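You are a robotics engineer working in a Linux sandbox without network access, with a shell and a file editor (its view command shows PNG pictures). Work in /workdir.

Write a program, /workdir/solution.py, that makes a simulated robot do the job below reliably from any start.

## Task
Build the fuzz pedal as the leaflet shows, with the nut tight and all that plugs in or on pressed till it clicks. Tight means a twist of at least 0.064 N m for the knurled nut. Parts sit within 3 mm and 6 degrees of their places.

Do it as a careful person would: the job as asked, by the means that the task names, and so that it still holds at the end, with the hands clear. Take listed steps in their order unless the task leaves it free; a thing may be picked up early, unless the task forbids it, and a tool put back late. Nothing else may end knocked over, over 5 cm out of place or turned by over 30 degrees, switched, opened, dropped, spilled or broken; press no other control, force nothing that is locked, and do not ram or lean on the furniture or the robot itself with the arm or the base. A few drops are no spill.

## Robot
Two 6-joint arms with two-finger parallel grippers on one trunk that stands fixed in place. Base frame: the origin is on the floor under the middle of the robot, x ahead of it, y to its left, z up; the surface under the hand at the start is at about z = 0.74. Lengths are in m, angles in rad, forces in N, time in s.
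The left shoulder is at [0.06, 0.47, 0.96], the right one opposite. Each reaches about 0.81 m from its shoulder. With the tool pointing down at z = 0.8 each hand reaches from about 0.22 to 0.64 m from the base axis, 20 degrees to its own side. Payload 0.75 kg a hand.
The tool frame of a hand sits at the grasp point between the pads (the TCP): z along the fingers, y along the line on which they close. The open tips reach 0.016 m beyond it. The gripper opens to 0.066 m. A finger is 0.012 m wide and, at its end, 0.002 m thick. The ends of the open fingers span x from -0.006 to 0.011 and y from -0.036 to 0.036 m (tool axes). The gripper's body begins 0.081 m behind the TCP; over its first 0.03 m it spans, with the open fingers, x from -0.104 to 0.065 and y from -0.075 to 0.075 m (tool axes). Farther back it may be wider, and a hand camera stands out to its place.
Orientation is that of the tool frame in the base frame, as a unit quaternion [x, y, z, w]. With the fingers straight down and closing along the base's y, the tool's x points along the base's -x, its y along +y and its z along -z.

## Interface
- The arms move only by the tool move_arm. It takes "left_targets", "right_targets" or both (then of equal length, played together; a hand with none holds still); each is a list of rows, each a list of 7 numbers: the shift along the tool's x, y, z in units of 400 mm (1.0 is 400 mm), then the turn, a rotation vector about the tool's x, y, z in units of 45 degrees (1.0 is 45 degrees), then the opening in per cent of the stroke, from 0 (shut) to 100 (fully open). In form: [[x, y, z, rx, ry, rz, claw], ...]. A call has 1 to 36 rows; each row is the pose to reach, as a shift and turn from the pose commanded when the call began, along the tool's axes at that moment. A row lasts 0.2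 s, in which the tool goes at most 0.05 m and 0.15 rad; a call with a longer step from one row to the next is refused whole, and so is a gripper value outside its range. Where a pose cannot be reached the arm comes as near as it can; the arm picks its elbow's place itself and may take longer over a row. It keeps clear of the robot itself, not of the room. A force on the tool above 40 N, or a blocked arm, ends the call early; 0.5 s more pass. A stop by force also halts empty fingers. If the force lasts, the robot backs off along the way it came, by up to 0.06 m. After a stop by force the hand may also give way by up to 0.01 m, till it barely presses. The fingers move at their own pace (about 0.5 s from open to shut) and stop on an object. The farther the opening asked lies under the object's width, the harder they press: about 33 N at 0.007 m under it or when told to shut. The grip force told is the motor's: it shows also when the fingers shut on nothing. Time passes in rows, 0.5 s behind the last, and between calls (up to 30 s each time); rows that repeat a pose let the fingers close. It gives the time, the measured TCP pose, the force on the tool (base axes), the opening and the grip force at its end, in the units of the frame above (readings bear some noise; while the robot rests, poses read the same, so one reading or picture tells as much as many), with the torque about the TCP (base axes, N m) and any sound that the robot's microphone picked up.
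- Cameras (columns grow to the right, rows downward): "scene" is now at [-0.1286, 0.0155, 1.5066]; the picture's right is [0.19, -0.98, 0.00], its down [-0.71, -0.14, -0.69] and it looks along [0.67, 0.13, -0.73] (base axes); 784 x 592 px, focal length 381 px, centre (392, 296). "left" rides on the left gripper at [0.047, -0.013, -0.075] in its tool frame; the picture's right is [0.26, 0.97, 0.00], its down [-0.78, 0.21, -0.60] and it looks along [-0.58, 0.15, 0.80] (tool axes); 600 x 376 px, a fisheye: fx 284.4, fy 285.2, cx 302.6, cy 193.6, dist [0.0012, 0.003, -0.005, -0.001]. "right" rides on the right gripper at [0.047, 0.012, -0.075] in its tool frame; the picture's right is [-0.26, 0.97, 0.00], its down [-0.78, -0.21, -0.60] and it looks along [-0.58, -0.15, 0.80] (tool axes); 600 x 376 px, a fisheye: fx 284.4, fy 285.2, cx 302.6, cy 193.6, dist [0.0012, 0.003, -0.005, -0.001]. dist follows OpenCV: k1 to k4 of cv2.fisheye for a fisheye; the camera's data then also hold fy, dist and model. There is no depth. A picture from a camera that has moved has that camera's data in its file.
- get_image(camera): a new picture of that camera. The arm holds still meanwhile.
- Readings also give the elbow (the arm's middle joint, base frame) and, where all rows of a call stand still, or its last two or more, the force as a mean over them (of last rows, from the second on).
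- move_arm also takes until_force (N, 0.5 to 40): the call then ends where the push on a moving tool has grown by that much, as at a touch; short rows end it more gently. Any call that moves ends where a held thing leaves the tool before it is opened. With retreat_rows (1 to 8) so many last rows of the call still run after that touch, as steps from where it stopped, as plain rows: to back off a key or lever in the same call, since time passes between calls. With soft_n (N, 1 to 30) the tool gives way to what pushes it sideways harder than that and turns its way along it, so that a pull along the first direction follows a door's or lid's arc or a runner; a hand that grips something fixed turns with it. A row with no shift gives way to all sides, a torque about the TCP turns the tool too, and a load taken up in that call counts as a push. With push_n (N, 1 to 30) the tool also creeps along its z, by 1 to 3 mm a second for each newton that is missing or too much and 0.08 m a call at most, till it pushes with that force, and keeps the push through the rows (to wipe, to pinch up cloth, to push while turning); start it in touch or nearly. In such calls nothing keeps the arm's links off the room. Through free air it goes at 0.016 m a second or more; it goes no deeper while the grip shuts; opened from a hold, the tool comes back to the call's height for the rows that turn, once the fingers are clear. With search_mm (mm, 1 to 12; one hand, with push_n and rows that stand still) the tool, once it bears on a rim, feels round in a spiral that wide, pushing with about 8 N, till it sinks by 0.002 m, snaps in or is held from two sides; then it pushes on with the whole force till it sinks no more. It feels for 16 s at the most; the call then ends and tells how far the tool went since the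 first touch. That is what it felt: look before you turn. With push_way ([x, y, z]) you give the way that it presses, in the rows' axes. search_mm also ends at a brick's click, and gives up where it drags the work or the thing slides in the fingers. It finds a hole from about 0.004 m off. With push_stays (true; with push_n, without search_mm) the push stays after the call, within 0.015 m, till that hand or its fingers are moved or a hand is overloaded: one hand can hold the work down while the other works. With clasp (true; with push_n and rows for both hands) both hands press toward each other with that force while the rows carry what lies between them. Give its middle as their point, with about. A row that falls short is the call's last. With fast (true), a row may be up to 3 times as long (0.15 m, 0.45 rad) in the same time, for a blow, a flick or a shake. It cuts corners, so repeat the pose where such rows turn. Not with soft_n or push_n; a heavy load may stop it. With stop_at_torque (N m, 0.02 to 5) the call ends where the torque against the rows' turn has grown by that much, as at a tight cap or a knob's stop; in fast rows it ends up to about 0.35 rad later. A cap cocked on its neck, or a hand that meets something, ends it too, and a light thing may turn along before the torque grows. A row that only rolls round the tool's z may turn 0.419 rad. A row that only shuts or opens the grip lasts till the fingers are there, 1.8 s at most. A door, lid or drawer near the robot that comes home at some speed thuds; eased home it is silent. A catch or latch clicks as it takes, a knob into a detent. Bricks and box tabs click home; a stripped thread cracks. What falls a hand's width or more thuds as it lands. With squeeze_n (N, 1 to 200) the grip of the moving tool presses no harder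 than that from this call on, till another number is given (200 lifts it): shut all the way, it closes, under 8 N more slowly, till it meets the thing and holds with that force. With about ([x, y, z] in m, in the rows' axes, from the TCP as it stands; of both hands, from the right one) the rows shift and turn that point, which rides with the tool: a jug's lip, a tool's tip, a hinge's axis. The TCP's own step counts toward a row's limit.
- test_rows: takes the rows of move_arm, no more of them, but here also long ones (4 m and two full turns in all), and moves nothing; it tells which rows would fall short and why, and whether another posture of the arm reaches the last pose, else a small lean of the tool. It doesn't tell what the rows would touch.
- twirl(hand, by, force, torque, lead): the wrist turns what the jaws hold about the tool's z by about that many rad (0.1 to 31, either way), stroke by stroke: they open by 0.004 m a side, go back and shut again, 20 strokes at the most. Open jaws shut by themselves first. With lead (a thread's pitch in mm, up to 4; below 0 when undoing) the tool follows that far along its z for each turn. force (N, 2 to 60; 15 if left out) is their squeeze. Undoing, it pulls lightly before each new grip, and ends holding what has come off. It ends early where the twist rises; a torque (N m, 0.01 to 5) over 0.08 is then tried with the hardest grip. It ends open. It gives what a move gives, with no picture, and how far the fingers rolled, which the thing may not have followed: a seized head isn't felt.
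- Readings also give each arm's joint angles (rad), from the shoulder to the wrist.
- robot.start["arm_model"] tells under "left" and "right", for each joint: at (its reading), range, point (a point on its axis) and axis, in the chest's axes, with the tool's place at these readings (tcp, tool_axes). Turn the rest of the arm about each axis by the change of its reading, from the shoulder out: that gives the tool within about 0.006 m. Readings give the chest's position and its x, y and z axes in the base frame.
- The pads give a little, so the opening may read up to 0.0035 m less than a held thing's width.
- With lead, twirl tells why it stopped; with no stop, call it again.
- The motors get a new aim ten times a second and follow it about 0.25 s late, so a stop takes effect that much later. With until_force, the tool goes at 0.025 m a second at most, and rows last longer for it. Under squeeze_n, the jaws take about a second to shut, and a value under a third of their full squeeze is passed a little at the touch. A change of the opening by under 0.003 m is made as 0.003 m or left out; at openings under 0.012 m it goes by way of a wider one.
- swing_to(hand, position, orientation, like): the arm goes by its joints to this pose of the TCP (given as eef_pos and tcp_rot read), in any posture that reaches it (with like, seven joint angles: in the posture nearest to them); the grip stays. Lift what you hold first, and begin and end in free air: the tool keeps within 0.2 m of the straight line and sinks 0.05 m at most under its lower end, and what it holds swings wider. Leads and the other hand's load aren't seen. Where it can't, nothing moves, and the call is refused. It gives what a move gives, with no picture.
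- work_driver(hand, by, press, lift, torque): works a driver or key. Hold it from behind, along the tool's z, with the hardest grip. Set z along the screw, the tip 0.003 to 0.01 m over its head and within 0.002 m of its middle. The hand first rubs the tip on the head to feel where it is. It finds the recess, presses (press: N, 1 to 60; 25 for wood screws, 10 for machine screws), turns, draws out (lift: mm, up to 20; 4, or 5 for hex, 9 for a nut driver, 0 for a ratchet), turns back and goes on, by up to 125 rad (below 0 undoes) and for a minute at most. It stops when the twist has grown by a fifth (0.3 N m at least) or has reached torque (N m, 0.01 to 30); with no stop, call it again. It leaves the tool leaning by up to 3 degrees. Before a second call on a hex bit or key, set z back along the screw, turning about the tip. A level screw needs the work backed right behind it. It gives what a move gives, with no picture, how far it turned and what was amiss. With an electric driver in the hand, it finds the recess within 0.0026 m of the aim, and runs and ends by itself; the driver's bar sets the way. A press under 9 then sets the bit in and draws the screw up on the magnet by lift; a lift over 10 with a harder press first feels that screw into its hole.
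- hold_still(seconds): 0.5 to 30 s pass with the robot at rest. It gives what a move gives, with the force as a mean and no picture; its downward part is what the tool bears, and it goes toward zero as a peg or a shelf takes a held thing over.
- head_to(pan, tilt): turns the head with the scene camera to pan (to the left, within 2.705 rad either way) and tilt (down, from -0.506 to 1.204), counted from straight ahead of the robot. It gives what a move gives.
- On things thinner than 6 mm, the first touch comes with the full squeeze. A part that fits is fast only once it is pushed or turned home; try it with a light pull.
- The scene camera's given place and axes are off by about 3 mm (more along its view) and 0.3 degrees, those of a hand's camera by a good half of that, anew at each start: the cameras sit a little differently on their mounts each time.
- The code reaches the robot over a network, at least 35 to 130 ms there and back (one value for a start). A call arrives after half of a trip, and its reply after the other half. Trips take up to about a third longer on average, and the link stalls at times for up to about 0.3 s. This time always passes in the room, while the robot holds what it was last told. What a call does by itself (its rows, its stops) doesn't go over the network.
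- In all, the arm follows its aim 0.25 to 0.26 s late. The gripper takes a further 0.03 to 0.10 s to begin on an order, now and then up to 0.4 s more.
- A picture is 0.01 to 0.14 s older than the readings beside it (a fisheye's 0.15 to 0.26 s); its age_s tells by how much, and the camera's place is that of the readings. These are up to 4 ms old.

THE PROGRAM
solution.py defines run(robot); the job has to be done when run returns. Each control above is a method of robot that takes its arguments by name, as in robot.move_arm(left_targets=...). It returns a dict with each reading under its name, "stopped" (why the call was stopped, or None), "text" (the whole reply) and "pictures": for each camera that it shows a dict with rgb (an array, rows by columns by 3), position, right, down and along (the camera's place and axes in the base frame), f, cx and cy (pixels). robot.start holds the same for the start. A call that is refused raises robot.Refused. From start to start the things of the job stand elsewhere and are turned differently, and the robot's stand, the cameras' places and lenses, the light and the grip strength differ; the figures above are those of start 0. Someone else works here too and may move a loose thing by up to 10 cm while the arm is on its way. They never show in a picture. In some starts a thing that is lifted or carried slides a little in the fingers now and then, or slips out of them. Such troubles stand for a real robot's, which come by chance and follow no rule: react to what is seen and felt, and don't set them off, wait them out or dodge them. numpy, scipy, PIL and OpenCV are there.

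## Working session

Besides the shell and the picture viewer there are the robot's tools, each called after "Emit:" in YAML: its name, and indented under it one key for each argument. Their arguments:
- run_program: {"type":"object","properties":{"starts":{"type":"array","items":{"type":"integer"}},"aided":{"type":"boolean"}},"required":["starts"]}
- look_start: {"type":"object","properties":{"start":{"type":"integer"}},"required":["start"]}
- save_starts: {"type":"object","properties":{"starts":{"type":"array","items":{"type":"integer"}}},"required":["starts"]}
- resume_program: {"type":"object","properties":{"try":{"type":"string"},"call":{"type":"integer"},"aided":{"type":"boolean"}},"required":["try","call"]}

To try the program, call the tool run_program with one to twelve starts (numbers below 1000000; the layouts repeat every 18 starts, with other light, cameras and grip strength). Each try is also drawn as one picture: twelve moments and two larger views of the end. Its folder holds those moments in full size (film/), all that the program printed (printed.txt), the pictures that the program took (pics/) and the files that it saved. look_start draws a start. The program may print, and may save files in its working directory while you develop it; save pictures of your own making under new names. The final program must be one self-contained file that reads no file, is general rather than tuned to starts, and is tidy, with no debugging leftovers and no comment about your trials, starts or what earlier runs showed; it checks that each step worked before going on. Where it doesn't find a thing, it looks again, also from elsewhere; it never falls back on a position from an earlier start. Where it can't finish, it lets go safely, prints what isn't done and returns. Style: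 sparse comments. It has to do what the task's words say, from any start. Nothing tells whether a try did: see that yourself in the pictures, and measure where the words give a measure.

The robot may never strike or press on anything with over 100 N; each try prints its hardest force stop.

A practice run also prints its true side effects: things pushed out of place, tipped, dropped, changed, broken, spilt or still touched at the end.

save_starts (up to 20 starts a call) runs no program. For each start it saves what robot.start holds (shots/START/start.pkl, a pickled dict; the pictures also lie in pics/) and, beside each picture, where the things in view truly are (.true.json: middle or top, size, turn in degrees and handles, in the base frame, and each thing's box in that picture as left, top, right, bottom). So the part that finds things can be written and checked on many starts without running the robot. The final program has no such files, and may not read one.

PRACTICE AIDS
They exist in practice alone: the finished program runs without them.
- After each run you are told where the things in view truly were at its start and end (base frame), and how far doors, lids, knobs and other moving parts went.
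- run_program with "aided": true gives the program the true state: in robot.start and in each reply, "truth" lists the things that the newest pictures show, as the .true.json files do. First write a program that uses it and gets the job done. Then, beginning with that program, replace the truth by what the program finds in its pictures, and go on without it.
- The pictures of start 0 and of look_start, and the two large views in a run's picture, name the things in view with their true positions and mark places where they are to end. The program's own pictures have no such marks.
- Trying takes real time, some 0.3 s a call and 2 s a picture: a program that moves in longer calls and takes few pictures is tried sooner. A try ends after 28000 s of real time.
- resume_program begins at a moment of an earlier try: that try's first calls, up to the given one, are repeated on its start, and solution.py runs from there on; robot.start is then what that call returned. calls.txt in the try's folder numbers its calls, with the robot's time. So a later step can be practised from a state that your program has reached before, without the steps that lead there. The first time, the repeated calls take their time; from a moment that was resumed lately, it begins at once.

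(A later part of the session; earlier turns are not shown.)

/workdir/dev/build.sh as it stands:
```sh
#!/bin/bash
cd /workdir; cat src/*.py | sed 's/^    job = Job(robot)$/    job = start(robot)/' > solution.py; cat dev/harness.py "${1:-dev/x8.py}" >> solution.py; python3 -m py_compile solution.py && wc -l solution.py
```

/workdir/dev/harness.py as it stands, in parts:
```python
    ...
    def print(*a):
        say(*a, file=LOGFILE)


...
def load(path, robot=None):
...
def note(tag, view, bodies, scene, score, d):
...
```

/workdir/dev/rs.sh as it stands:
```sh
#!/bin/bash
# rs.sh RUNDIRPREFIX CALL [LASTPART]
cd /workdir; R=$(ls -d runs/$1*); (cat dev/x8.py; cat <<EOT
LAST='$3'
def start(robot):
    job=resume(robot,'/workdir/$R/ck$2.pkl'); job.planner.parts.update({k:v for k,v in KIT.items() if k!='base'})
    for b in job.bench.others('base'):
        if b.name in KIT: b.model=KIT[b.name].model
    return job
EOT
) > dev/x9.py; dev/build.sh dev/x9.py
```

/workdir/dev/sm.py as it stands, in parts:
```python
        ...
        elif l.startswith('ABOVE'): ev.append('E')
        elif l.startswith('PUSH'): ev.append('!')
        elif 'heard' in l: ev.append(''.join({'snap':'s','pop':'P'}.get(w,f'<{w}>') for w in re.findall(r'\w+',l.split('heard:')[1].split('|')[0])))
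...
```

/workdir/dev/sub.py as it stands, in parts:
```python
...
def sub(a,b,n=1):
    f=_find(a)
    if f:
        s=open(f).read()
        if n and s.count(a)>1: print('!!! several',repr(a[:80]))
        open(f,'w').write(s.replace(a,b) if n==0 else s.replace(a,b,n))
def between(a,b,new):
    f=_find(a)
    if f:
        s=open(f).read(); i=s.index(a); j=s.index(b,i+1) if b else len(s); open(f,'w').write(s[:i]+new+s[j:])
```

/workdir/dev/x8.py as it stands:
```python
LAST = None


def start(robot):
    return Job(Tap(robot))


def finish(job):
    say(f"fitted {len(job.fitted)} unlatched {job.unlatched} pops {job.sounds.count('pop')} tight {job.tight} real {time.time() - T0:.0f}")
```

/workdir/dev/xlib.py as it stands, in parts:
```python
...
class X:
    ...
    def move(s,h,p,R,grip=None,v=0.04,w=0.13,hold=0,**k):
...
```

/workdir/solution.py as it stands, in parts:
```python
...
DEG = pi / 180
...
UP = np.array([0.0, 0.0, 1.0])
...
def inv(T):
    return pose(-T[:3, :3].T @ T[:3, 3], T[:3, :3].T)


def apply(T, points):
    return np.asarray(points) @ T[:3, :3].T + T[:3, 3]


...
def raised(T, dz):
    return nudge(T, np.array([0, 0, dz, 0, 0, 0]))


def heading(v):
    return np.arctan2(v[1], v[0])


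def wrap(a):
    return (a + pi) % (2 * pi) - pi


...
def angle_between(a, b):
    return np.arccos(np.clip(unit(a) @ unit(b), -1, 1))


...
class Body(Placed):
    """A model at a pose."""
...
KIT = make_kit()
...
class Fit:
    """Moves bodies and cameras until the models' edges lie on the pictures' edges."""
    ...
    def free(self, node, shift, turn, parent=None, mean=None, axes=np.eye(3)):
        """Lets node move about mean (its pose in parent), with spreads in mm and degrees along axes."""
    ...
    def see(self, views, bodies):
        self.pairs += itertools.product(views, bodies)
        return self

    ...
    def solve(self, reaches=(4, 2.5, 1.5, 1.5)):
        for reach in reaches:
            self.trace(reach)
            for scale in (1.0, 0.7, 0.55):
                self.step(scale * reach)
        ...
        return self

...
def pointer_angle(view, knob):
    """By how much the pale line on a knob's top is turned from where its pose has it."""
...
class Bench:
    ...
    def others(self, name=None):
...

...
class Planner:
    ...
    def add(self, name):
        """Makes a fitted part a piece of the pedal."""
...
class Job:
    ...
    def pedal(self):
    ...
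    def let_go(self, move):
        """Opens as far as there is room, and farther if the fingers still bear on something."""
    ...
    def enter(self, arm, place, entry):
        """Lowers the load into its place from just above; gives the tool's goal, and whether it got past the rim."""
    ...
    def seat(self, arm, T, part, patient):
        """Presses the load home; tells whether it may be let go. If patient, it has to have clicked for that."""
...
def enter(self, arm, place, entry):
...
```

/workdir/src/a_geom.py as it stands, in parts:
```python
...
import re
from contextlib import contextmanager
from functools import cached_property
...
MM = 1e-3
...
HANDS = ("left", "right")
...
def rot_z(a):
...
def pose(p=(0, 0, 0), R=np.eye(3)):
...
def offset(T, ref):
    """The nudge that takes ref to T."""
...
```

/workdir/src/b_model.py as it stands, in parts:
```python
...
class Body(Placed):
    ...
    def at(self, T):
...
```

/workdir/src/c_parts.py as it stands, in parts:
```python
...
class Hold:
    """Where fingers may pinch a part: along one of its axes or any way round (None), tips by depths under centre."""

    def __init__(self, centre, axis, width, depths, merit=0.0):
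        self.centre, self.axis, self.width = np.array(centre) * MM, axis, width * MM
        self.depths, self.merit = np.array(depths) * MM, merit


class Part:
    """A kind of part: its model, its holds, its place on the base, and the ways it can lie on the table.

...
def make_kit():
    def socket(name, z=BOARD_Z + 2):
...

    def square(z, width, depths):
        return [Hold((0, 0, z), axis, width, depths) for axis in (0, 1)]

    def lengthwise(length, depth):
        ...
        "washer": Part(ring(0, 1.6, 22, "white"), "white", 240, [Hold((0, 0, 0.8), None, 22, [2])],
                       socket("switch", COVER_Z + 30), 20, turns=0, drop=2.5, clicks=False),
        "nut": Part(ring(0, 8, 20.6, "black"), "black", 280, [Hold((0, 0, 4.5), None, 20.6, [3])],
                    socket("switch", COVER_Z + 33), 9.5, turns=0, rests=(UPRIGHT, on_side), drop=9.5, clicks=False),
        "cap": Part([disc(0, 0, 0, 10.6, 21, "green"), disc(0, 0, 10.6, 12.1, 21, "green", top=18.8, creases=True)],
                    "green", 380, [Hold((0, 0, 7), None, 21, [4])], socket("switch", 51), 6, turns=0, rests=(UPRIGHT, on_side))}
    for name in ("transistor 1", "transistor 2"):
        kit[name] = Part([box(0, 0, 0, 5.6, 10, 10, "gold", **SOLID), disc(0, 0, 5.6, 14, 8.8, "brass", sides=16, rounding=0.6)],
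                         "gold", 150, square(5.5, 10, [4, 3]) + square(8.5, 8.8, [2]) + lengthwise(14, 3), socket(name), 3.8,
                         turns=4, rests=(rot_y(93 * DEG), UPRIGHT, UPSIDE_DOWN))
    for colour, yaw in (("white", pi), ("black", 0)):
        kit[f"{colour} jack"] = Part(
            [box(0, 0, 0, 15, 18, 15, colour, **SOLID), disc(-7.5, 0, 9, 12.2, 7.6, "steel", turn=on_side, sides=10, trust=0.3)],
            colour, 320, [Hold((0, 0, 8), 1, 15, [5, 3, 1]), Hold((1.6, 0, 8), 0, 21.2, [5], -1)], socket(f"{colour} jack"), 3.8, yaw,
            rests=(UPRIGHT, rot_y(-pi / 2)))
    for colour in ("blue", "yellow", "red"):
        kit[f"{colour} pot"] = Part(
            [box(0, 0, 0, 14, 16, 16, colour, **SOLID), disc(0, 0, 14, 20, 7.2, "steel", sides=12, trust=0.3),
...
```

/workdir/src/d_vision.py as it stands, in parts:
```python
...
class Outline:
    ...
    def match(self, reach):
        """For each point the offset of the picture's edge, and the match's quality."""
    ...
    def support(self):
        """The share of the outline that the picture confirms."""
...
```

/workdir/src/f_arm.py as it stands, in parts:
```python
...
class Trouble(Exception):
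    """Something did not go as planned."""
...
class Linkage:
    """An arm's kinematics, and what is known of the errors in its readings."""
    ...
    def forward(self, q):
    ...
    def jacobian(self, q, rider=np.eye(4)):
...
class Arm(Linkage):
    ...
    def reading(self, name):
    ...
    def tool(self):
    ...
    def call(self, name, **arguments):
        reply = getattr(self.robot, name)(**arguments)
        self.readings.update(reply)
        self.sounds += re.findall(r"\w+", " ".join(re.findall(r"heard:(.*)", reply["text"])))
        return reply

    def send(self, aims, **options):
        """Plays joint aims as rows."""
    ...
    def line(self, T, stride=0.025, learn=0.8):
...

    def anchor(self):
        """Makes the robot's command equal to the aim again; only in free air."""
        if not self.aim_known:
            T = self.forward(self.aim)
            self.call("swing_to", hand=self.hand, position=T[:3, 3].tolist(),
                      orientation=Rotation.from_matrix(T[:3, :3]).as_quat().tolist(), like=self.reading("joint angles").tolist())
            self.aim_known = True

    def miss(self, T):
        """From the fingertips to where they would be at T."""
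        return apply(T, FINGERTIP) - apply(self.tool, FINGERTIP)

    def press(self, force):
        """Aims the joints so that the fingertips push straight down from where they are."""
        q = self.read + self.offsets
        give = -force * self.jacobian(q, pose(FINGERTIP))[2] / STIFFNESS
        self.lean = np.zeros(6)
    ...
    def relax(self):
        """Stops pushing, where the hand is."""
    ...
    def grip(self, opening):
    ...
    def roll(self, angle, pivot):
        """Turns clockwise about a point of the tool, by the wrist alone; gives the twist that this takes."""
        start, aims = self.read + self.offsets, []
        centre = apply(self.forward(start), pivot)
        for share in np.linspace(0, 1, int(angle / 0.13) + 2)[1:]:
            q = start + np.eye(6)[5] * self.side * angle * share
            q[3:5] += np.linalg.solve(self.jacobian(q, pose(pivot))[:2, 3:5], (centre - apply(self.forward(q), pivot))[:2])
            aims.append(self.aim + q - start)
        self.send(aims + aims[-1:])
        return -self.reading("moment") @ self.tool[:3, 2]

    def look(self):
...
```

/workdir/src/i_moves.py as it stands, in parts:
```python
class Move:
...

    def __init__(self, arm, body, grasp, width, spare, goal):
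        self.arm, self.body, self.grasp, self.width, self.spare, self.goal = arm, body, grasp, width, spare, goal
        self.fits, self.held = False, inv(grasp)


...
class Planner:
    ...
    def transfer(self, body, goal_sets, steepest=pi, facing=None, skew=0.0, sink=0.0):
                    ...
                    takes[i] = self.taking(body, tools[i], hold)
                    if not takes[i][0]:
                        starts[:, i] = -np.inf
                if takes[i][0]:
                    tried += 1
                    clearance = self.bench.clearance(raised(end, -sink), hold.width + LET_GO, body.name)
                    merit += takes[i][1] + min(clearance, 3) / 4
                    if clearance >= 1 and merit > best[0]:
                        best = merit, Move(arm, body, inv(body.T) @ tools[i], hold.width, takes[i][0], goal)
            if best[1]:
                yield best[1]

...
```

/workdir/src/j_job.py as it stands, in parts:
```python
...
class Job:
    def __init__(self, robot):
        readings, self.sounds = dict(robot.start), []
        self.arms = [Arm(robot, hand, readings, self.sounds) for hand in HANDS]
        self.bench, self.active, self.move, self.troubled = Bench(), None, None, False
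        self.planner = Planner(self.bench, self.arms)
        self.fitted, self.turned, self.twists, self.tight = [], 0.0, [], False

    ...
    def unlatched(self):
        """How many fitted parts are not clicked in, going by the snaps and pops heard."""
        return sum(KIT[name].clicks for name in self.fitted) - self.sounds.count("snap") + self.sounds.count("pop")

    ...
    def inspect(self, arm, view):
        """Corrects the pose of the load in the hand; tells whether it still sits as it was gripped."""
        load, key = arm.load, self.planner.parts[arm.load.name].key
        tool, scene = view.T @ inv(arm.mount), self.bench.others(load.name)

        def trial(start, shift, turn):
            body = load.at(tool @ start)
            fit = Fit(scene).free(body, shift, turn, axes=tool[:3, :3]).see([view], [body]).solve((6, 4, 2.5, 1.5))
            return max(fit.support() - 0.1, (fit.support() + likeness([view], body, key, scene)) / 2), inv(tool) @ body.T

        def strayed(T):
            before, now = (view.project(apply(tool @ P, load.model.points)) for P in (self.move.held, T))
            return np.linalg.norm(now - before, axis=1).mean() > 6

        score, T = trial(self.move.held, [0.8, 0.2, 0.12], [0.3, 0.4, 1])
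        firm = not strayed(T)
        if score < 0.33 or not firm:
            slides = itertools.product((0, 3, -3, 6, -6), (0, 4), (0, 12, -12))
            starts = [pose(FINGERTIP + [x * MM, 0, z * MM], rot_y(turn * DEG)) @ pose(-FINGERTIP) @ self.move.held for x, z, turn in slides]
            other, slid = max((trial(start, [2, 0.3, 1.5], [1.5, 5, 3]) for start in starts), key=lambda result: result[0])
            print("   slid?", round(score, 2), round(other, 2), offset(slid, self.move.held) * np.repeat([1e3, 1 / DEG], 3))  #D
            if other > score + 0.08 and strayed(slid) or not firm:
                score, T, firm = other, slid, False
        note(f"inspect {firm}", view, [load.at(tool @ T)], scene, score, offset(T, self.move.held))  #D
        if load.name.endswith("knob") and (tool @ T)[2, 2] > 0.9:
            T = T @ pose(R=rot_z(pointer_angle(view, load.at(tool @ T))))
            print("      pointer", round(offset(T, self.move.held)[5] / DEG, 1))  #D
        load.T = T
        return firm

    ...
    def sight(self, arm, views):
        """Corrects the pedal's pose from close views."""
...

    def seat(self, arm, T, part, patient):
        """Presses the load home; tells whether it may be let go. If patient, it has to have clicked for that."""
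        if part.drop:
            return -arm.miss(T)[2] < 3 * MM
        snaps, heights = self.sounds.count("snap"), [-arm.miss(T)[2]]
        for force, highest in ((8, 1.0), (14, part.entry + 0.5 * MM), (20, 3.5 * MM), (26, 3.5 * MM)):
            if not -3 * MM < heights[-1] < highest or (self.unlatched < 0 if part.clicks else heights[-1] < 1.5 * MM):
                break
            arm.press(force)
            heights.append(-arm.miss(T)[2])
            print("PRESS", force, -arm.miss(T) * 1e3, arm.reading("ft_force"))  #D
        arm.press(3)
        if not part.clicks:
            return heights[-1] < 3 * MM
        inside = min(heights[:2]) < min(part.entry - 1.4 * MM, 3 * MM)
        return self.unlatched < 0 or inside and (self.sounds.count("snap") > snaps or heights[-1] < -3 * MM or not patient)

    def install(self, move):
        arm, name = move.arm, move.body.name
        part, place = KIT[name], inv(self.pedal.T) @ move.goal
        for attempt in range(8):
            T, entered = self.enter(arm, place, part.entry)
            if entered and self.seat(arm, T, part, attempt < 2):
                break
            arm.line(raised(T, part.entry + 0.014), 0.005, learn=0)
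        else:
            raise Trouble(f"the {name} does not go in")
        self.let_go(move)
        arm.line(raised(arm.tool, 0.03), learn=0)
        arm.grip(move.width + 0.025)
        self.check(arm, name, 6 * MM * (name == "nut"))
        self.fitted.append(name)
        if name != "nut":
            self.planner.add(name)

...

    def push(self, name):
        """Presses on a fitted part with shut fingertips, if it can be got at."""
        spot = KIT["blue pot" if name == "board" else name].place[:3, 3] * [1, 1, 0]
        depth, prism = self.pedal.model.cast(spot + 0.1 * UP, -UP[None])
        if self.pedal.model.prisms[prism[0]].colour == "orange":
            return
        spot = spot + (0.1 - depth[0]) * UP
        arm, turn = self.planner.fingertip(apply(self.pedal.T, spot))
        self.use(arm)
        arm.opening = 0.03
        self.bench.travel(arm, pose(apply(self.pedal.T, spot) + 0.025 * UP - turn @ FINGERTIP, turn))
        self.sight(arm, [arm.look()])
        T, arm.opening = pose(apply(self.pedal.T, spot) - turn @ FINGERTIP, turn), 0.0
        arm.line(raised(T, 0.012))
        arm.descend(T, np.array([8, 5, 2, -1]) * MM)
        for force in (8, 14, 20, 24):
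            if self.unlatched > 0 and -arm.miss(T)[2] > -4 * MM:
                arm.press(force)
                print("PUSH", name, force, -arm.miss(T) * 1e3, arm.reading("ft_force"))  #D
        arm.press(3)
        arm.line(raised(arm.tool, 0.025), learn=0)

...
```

```bash
cd /workdir && cat > dev/stf.py <<'EOF'
exec(open('/workdir/dev/L2.py').read()); exec(open('/workdir/dev/harness.py').read())
for run in sorted(glob.glob('/workdir/runs/048*')):
    L=pickle.load(open(run+'/log.pkl','rb'))
    for hand in HANDS:
        a=Linkage(hand,np.eye(4)); X=[];Y=[]
        for p,(h,k,aim,read,F,M,lean) in zip(L,L[1:]):
            if h==hand==p[0] and k and np.abs(read-p[3]).max()<.06:
                X.append(aim-read-(p[2]-p[3])); Y.append(a.jacobian(read).T@(np.r_[p[4],p[5]]-np.r_[F,M]))
        X,Y=np.array(X),np.array(Y)
        if len(X)>50: print(run[-6:],hand,len(X),(X*Y).sum(0)/(X*X).sum(0),'corr',np.array([np.corrcoef(X[:,j],Y[:,j])[0,1] for j in range(6)]))
EOF
export OMP_NUM_THREADS=1; python3 dev/stf.py
```

```text
start0 left 494 [ 27.99 147.36 160.76  10.16  61.27   3.8 ] corr [0.26 0.8  0.79 0.24 0.48 0.4 ]
start0 right 138 [ 13.84  77.26 116.71   7.63  70.36   3.26] corr [0.13 0.59 0.58 0.2  0.48 0.32]
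start1 left 86 [ 18.53  49.72 123.76   7.95  45.64   2.28] corr [0.16 0.47 0.73 0.17 0.24 0.33]
start1 right 529 [ 29.13 130.05 140.42  20.35  57.32   4.77] corr [0.27 0.75 0.73 0.47 0.5  0.42]
start2 left 311 [ 20.14  96.88 134.21  14.87  38.43   3.04] corr [0.17 0.65 0.67 0.38 0.29 0.34]
start2 right 195 [ 26.63 161.01 154.97  11.38  45.91   3.51] corr [0.23 0.83 0.82 0.24 0.43 0.34]
start3 left 361 [ 37.13 123.95 146.01   5.51  58.08   3.07] corr [0.37 0.73 0.81 0.17 0.47 0.36]
start3 right 205 [ 21.71  92.94 111.36   5.71  69.26   3.83] corr [0.21 0.68 0.64 0.16 0.52 0.41]
```

```bash
cd /workdir && cat > dev/stf.py <<'EOF'
exec(open('/workdir/dev/L2.py').read()); exec(open('/workdir/dev/harness.py').read())
X=[];Y=[]
for run in sorted(glob.glob('/workdir/runs/04[3-9]*')+glob.glob('/workdir/runs/05*')):
    if not os.path.exists(run+'/log.pkl'): continue
    L=pickle.load(open(run+'/log.pkl','rb'))
    for hand in HANDS:
        a=Linkage(hand,np.eye(4))
        for p,(h,k,aim,read,F,M,lean) in zip(L,L[1:]):
            if h==hand==p[0] and k and np.abs(read-p[3]).max()<.06:
                X.append(aim-read-(p[2]-p[3])); Y.append(a.jacobian(read).T@(np.r_[p[4],p[5]]-np.r_[F,M]))
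X,Y=np.array(X),np.array(Y)
for j in range(6):
    out=[]
    for th in (.008,.014,.02,.028):
        s=np.abs(X[:,j])>th
        if s.sum()>3: out.append((int(s.sum()),round(float(np.median(Y[s,j]/X[s,j])),1)))
    t=np.abs(Y[:,j])>np.percentile(np.abs(Y[:,j]),98.5)
    print(j,out,'by big torque',round(1/np.median(X[t,j]/Y[t,j]),1))
EOF
export OMP_NUM_THREADS=1; python3 dev/stf.py
```

```text
0 [(262, 24.1)] by big torque 824.2
1 [(1100, 105.0), (801, 83.6), (600, 70.5), (254, 68.2)] by big torque 287.8
2 [(1072, 136.5), (379, 118.8), (75, 136.3), (7, 159.7)] by big torque 310.7
3 [(166, 12.8), (30, 13.8), (8, 22.8)] by big torque 64.6
4 [(487, 58.5), (63, 68.3), (11, 54.1)] by big torque 363.7
5 [(463, 3.8), (51, 3.5), (9, 2.7)] by big torque 36.0
```

```bash
cd /workdir && sed -i 's/^STIFFNESS = .*/STIFFNESS = np.array([43, 265, 227, 26, 90, 10])/' src/f_arm.py && dev/rs.sh 048_start1 842 "" && cat >> solution.py <<'EOF'

def pointer(self, arm, name, tag):
    view = arm.look()
    body = Body(name, KIT[name].model, self.pedal.T @ KIT[name].place)
    if arm.load: body.T = arm.tool @ arm.load.T
    Fit(self.bench.others()).free(body, [1.5, 1.5, 1.5], [1, 1, 0.1]).see([view], [body]).solve((5, 3, 1.5))
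    a = wrap(heading(body.T[:, 0]) + pointer_angle(view, body) - heading(self.pedal.T[:, 0]))
    print("POINTER", tag, round(a / DEG, 1), "tool yaw", round(heading(arm.tool[:, 1]) / DEG, 1), "tilt", round(angle_between(arm.tool[:3, 2], -UP) / DEG, 1), arm.gap, arm.reading("moment"))
    return a

def install(self, move):
    arm, name = move.arm, move.body.name
    part, place = KIT[name], inv(self.pedal.T) @ move.goal
    for attempt in range(8):
        T, entered = self.enter(arm, place, part.entry)
        pointer(self, arm, name, f"entered {entered}")
        if entered and self.seat(arm, T, part, attempt < 2):
            break
        arm.line(raised(T, part.entry + 0.014), 0.005, learn=0)
    pointer(self, arm, name, "seated")
    self.let_go(move)
    a = pointer(self, arm, name, "open")
    for turn in (10, -10):
        arm.grip(0)
        pointer(self, arm, name, "gripped")
        centre = apply(self.pedal.T, part.place[:3, 3])
        for k in range(2):
            q = arm.aim + np.eye(6)[5] * arm.side * turn * DEG / 2
            arm.send([q, q])
            pointer(self, arm, name, "turned")
        arm.relax(); arm.grip(move.width + 0.008)
        pointer(self, arm, name, "open")
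    arm.line(raised(arm.tool, 0.03), learn=0)
    pointer(self, arm, name, "up")
    self.fitted.append(name)
    self.planner.add(name)
Job.install = install
EOF
python3 -m py_compile solution.py
```

```text
2169 solution.py
```

Emit:
resume_program:
  try: "048_start1"
  call: 842

```text
start 1: the program ran to its end; ended at 1613 s after 183 calls; force stops 0; side effects: none; picture: runs/051_start1/film.png
truly, at the start (base frame, m): pedal base middle [0.369, -0.064, 0.75], turned -90.0 degrees; pedal cover middle [0.392, -0.198, 0.755], turned -90.0 degrees; switch washer middle [0.466, -0.275, 0.754], turned -110.0 degrees; circuit board middle [0.406, 0.058, 0.756], turned -73.0 degrees; pedal battery middle [0.333, 0.248, 0.748], turned -78.0 degrees; transistor middle [0.3, 0.181, 0.745], turned 29.0 degrees; transistor middle [0.249, -0.018, 0.745], turned -103.0 degrees; white jack socket middle [0.241, 0.078, 0.747], turned -86.0 degrees; black jack socket middle [0.499, -0.073, 0.747], turned 12.0 degrees; red potentiometer middle [0.431, 0.159, 0.748], turned 116.0 degrees; yellow potentiometer middle [0.572, 0.145, 0.748], turned 90.0 degrees; blue potentiometer middle [0.475, 0.24, 0.748], turned 72.0 degrees; foot switch middle [0.54, -0.125, 0.748], turned -112.0 degrees; knurled nut middle [0.529, 0.062, 0.744], turned 125.0 degrees; red knob middle [0.404, -0.264, 0.748], turned -80.0 degrees; yellow knob middle [0.557, -0.187, 0.748], turned 92.0 degrees
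truly, at the end (base frame, m): pedal cover middle [0.365, -0.072, 0.76], turned -92.0 degrees; red knob middle [0.42, -0.062, 0.785], turned -91.0 degrees; yellow knob middle [0.419, -0.089, 0.785], turned -92.0 degrees; blue knob middle [0.395, -0.074, 0.785], turned -87.0 degrees; switch topper middle [0.343, -0.071, 0.797], turned -54.0 degrees; thumb nut middle [0.374, 0.552, 0.906], turned -90.0 degrees; guard cage middle [0.374, 0.62, 0.857], turned -90.0 degrees; valve shield middle [0.374, 0.62, 0.838], turned -90.0 degrees; black block middle [0.359, -0.513, 0.795], turned -90.0 degrees; red block middle [0.431, -0.513, 0.783], turned -92.0 degrees; thumb nut middle [0.374, 0.688, 0.906], turned -90.0 degrees; teal block middle [0.359, -0.585, 0.77], turned -94.0 degrees; red block middle [0.503, -0.513, 0.783], turned -91.0 degrees; valve amplifier middle [0.412, 0.62, 0.826], turned -90.0 degrees; new valve middle [0.467, 0.425, 0.786], turned -90.0 degrees; red block middle [0.287, -0.585, 0.783], turned -86.0 degrees
fitted 17 unlatched 0 pops 3 tight True real 181
```

```bash
cd /workdir && grep "POINTER\|heard\|=====\|pointer\|PRESS" runs/051_start1/log.txt | sed 's/  */ /g; s/\[ /[/g; s/POINTER //' | cut -c1-100
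```

```text
===== blue knob
 pointer 0.4
 pointer 1.4
 pointer 1.0
entered False 1.4 tool yaw 39.2 tilt 14.1 0.0175 [-0.04 0.01 -0.05]
 pointer 1.1
 pointer 1.4
entered False 1.7 tool yaw 39.1 tilt 14.3 0.0175 [-0.16 0.1 0.03]
 pointer 1.3
 pointer 1.1
entered True 1.6 tool yaw 39.2 tilt 14.3 0.0175 [-0.01 0.09 0.01]
PRESS 8 [-0.13 -1.6 -0.26] [0. -1.7 9.6]
 [883 move_arm] heard: snap
PRESS 14 [0.16 -1.4 -1.73] [4.1 3.7 15.9]
seated 2.1 tool yaw 38.9 tilt 13.8 0.0175 [0.08 -0.08 -0.01]
open 1.8 tool yaw 39.0 tilt 13.6 0.0285 [-0.02 0.03 -0.02]
gripped 2.5 tool yaw 38.9 tilt 13.8 0.0175 [0.05 0.02 0.03]
turned -2.5 tool yaw 34.5 tilt 13.8 0.0175 [-0.05 0.01 0.09]
turned -5.7 tool yaw 29.7 tilt 13.9 0.0173 [-0.01 0.09 0.06]
open -5.3 tool yaw 29.7 tilt 13.8 0.0262 [-0.04 0.05 0. ]
gripped -4.4 tool yaw 29.7 tilt 13.8 0.0173 [0.1 -0.06 0.01]
turned -0.6 tool yaw 34.4 tilt 13.9 0.0173 [0.04 -0.08 -0.08]
turned 3.8 tool yaw 38.7 tilt 13.9 0.0173 [0.13 -0.09 -0.1 ]
 [904 move_arm] heard: pop
 [905 move_arm] heard: snap
open 5.4 tool yaw 38.8 tilt 14.1 0.0262 [0.06 0.01 0.04]
up 5.1 tool yaw 39.0 tilt 13.7 0.0262 [0.03 -0.08 0.02]
===== yellow knob
 pointer -0.2
 pointer 0.2
 pointer 0.2
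entered False 0.6 tool yaw 87.3 tilt 5.9 0.0175 [-0.11 0.23 0.05]
 pointer 0.4
 pointer -0.3
 pointer -0.6
 pointer 0.4
entered True 0.4 tool yaw 87.1 tilt 6.1 0.0175 [-0.02 0.06 -0.03]
PRESS 8 [-0.19 -0.2 0.63] [2. 2. 13.4]
 [947 move_arm] heard: snap
PRESS 14 [-0.34 -0.3 -0.36] [-0.1 1.6 16.4]
seated 0.4 tool yaw 87.1 tilt 5.9 0.0175 [-0.01 -0.01 0. ]
open 0.1 tool yaw 87.0 tilt 5.9 0.0285 [0.07 -0.02 -0.02]
gripped -0.4 tool yaw 87.0 tilt 5.9 0.0175 [0.04 0.04 0. ]
turned -5.0 tool yaw 82.7 tilt 6.0 0.0175 [0.04 -0.01 0.06]
turned -9.5 tool yaw 77.6 tilt 6.0 0.0175 [0.07 0.08 0.04]
open -9.1 tool yaw 77.6 tilt 6.2 0.0265 [0.03 -0.02 -0.02]
gripped -8.6 tool yaw 77.6 tilt 6.2 0.0175 [-0.12 -0.01 -0.04]
turned -4.8 tool yaw 82.1 tilt 6.1 0.0175 [-0.06 0.06 -0.04]
turned 0.5 tool yaw 87.2 tilt 6.0 0.0175 [-0.16 0.1 -0.04]
open 0.3 tool yaw 87.2 tilt 6.0 0.0265 [0.07 -0.06 0.02]
up 0.2 tool yaw 87.3 tilt 5.8 0.0265 [0.03 -0.03 0.03]
===== red knob
 pointer 1.3
 pointer 18.7
 pointer 17.7
 pointer 18.3
 pointer 17.9
entered True -0.6 tool yaw 156.2 tilt 0.5 0.0165 [-0.08 0.08 0.04]
PRESS 8 [0.32 -0.26 1.2 ] [-0.4 0.4 11.4]
 [999 move_arm] heard: snap
PRESS 14 [0.28 -0.06 0.41] [0.7 1.7 17.3]
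seated 0.4 tool yaw 156.3 tilt 0.8 0.0165 [-0.04 -0.1 -0.02]
open 0.1 tool yaw 156.4 tilt 0.7 0.0285 [0.03 -0.05 0.02]
gripped -0.2 tool yaw 156.3 tilt 1.0 0.0163 [-0.05 0.04 0.01]
turned -4.3 tool yaw 151.7 tilt 1.0 0.0163 [0.1 -0.07 0.05]
turned -9.2 tool yaw 146.7 tilt 0.7 0.0163 [0.12 -0.02 0.06]
open -8.7 tool yaw 146.7 tilt 1.0 0.0262 [-0.02 0.04 0. ]
gripped -9.2 tool yaw 146.4 tilt 0.9 0.0163 [0.02 -0.13 -0.03]
turned -4.2 tool yaw 151.6 tilt 1.0 0.0163 [-0.01 -0.08 -0.05]
turned 0.8 tool yaw 156.7 tilt 1.0 0.0163 [0.03 -0.08 -0.06]
open 0.7 tool yaw 156.7 tilt 1.5 0.0262 [-0.06 0.01 -0.02]
up 1.0 tool yaw 156.7 tilt 1.6 0.0262 [-0.01 -0.02 -0.01]
```

```bash
cd /workdir && grep -h "heard" runs/04[4-8]*/log.txt | sed 's/.*heard://; s/|.*//' | sort | uniq -c | sort -rn | head -20; cat > dev/tr.py <<'EOF'
exec(open('/workdir/dev/L2.py').read()); exec(open('/workdir/dev/harness.py').read())
for run in sorted(glob.glob('/workdir/runs/048*')):
    out=[]
    for l in open(run+'/log.txt'):
        m=re.match(r'\s+note (\d+) (inspect \w+|locate|check) transistor',l)
        if m:
            tag,view,bodies,scene,sc=load(f'{run}/note{m.group(1)}.pkl')
            b=bodies[0]
            if b.T[2,2]<.9: continue
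            if tag.startswith('inspect'):
                tool=view.T@inv(view.arm.mount); r=[]
                T0=b.T
                for s in (-8,0,8):
                    c=b.at(T0@pose(R=rot_z(s*DEG)))
                    f=Fit(scene).free(c,[.8,.2,.12],[.3,.4,5],axes=tool[:3,:3],mean=T0).see([view],[c]).solve((4,2.5,1.5))
                    r.append((f.support(),offset(c.T,T0)[5]/DEG))
                out.append(f'{m.group(1)}:{max(r)[1]:.0f}({max(r)[0]:.2f}/{r[1][1]:.0f})')
            else: out.append(f'| {tag}')
    print(run[-6:],' '.join(out))
EOF
export OMP_NUM_THREADS=1; python3 dev/tr.py
```

```text
     71  snap
     13  pop
      1  snap, snap
start0 27:-0(0.47/-0) | locate 29:-7(0.35/-7) 30:-10(0.42/-10) 32:-11(0.50/-11) 34:-6(0.53/-7) 36:-8(0.44/-8) 38:-7(0.50/-8) 40:-8(0.56/-8) 42:-8(0.54/-8) 44:-8(0.55/-9) 46:-7(0.51/-7) 48:-9(0.56/-9) | check 58:-0(0.64/-0) | locate 60:1(0.37/0) 61:2(0.46/2) 63:-1(0.47/-1) | check
start1 41:0(0.66/0) | locate 43:-0(0.46/-0) 44:-0(0.40/1) 46:1(0.44/1) 48:1(0.43/1) 50:1(0.43/1) | check 59:0(0.64/0) | locate 61:0(0.58/0) 62:2(0.50/2) 64:-1(0.43/-1) | check
start2 37:0(0.49/-0) | locate 39:2(0.46/2) 40:1(0.48/1) 42:1(0.47/1) 44:-1(0.38/-1) 46:0(0.45/0) | check 55:0(0.41/0) | locate 57:1(0.44/1) 58:2(0.51/2) 60:2(0.48/2) | check
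start3 45:-1(0.57/-0) | locate 47:1(0.50/1) 48:-1(0.33/-6) 50:0(0.34/-2) | check 56:-0(0.48/1) | locate 58:-1(0.57/-1) 59:-0(0.44/-1) 61:-1(0.38/0) | check
```

```bash
cd /workdir && cat dev/sub.py && cat > dev/p1.py <<'EOF'
exec(open('/workdir/dev/sub.py').read())
sub('''    """Where fingers may pinch a part: along one of its axes or any way round (None), tips by depths under centre."""

    def __init__(self, centre, axis, width, depths, merit=0.0):
        self.centre, self.axis, self.width = np.array(centre) * MM, axis, width * MM
        self.depths, self.merit = np.array(depths) * MM, merit
''','''    """Where fingers may pinch a part: along one of its axes or any way round (None), tips by depths under centre.

    play is by how many degrees the part may sit askew between them.
    """

    def __init__(self, centre, axis, width, depths, merit=0.0, play=1.0):
        self.centre, self.axis, self.width = np.array(centre) * MM, axis, width * MM
        self.depths, self.merit, self.play = np.array(depths) * MM, merit, play
''')
sub('''    def square(z, width, depths):
        return [Hold((0, 0, z), axis, width, depths) for axis in (0, 1)]''','''    def square(z, width, depths, **kw):
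        return [Hold((0, 0, z), axis, width, depths, **kw) for axis in (0, 1)]''')
sub('''"gold", 150, square(5.5, 10, [4, 3]) + square(8.5, 8.8, [2]) + lengthwise(14, 3), socket(name), 3.8,
                         turns=4, rests''','''"gold", 150, square(5.5, 10, [4, 3]) + square(8.5, 8.8, [2], play=4) + lengthwise(14, 3),
                         socket(name), 3.8, turns=4, rests''')
sub('''    def __init__(self, arm, body, grasp, width, spare, goal):
        self.arm, self.body, self.grasp, self.width, self.spare, self.goal = arm, body, grasp, width, spare, goal
        self.fits, self.held = False, inv(grasp)''','''    def __init__(self, arm, body, grasp, hold, spare, goal):
        self.arm, self.body, self.grasp, self.spare, self.goal = arm, body, grasp, spare, goal
        self.width, self.play, self.fits, self.held = hold.width, hold.play, False, inv(grasp)''')
sub('inv(body.T) @ tools[i], hold.width, takes[i][0], goal)','inv(body.T) @ tools[i], hold, takes[i][0], goal)')
sub('[0.8, 0.2, 0.12], [0.3, 0.4, 1])','[0.8, 0.2, 0.12], [0.3, 0.4, self.move.play])')
sub('''        reply = getattr(self.robot, name)(**arguments)
''','''        try:
            reply = getattr(self.robot, name)(**arguments)
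        except self.robot.Refused as refusal:
            raise Trouble(f"{name} was refused ({refusal})") from refusal
''')
between('    def anchor(self):','    def miss(self, T):','''    def anchor(self):
        """Makes the robot's command equal to the aim again."""
        T = self.forward(self.aim)
        with suppress(Trouble):
            self.call("swing_to", hand=self.hand, position=T[:3, 3].tolist(),
                      orientation=Rotation.from_matrix(T[:3, :3]).as_quat().tolist(), like=self.reading("joint angles").tolist())
            self.aim_known = True

    def feel(self):
        """Feels round in a small spiral for the hole that the load has missed."""
        self.call("move_arm", **{f"{self.hand}_targets": [[0] * 7] * 3}, push_n=6, search_mm=2.5,
                  push_way=(-self.tool[2, :3]).tolist())
        self.aim, self.aim_known, self.lean = self.read + self.droop, False, np.zeros(6)
        self.anchor()

''')
sub('from contextlib import contextmanager','from contextlib import contextmanager, suppress')
sub('int(angle / 0.13) + 2)','int(abs(angle) / 0.13) + 2)')
sub('''    def seat(self, arm, T, part, patient):''','''    def wiggle(self, arm, T, entry):
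        """Eases a load that bears on the rim of its place into it; tells whether it went in."""
        def sunk():
            return -arm.miss(T)[2] < max(min(start, entry) - 2 * MM, 3 * MM)

        start = -arm.miss(T)[2]
        if start > entry + 3 * MM:
            return False
        arm.press(2)
        if not sunk():
            arm.feel()
        print("FEEL", round(start * 1e3, 1), -arm.miss(T) * 1e3)  #D
        return sunk() and np.linalg.norm(arm.miss(T)[:2]) < 4 * MM

    def seat(self, arm, T, part, patient):''')
between('    def install(self, move):','    def push(self, name):','''    def install(self, move):
        arm, name = move.arm, move.body.name
        part, place = KIT[name], inv(self.pedal.T) @ move.goal
        self.excused += min(self.unlatched, 0)
        for attempt in range(8):
            T, entered = self.enter(arm, place, part.entry)
            if not entered and part.clicks and attempt % 2:
                entered = self.wiggle(arm, T, part.entry)
            if entered and self.seat(arm, T, part, attempt < 2):
                break
            arm.line(raised(T, part.entry + 0.014), 0.005, learn=0)
        else:
            raise Trouble(f"the {name} does not go in")
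        body, clicked = self.let_go(move), self.unlatched < 0
        if name.endswith("knob") and clicked:
            self.point(move, body)
        arm.line(raised(arm.tool, 0.03), learn=0)
        arm.grip(move.width + 0.025)
        if not clicked:
            self.check(arm, name, 6 * MM * (name == "nut"))
        self.fitted.append(name)
        if name != "nut":
            self.planner.add(name)

    def point(self, move, knob):
        """Turns a knob that the open fingers are still round till its line points as on the leaflet."""
        arm, opening = move.arm, move.arm.opening
        for _ in range(3):
            view = arm.look()
            Fit(self.bench.others()).free(knob, 1.5, [1, 1, 0.1]).see([view], [knob]).solve((5, 3, 1.5))
            error = wrap(heading(knob.T[:, 0]) + pointer_angle(view, knob) - heading(self.pedal.T[:, 0]))
            note("point", view, [knob], self.bench.others(), 0, np.r_[0, 0, 0, 0, 0, error])  #D
            if abs(error) < 2.5 * DEG:
                break
            arm.grip(0)
            arm.roll(np.clip(error, -0.5, 0.5), apply(inv(arm.tool), knob.centre))
            arm.relax()
            arm.grip(opening)

    def check(self, arm, name, lift):
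        """Looks at a part that should sit by lift over its place; gives how far over it it does."""
        part, view = KIT[name], arm.look()
        body = Body(name, part.model, raised(self.pedal.T @ part.place, lift))
        if name != "cover":
            view.others = [body]
            self.sight(arm, [view])
            view.others, body.T = [], raised(self.pedal.T @ part.place, lift)
        scene = self.bench.others()
        fit = Fit(scene).free(body, [0.5, 0.5, 2], [1, 1, 2]).see([view], [body]).solve((5, 3, 1.5))
        off = offset(body.T, self.pedal.T @ part.place)
        note("check", view, [body], scene, fit.support(), off)  #D
        return off[2]

''')
sub('''        self.fitted, self.turned, self.twists, self.tight = [], 0.0, [], False''','''        self.fitted, self.excused, self.turned, self.twists, self.tight = [], 0, 0.0, [], False''')
sub('''        return sum(KIT[name].clicks for name in self.fitted) - self.sounds.count("snap") + self.sounds.count("pop")''','''        clicked = self.sounds.count("snap") - self.sounds.count("pop") + self.excused
        return sum(KIT[name].clicks for name in self.fitted) - clicked''')
sub('''        if not clicked:
            self.check(arm, name, 6 * MM * (name == "nut"))''','''        self.check(arm, name, 6 * MM * (name == "nut"))''')
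EOF
python3 dev/p1.py && sed -i "s/elif l.startswith('PUSH'): ev.append('!')/elif l.startswith('PUSH'): ev.append('!')\n        elif l.startswith('FEEL'): ev.append('f')\n        elif ' point ' in l:\n            a=float(l.replace(']',' ').split()[-1]); ev.append(f'@{a:.0f}' if abs(a)>2.4 else '')/" dev/sm.py && dev/build.sh
```

```text
import glob as _g
def _find(a):
    fs=[f for f in sorted(_g.glob('/workdir/src/*.py')) if a in open(f).read()]
    if len(fs)!=1: print('!!! MATCH',len(fs),repr(a[:90])); return None
    return fs[0]
def sub(a,b,n=1):
    f=_find(a)
    if f:
        s=open(f).read()
        if n and s.count(a)>1: print('!!! several',repr(a[:80]))
        open(f,'w').write(s.replace(a,b) if n==0 else s.replace(a,b,n))
def between(a,b,new):
    f=_find(a)
    if f:
        s=open(f).read(); i=s.index(a); j=s.index(b,i+1) if b else len(s); open(f,'w').write(s[:i]+new+s[j:])
2211 solution.py
```

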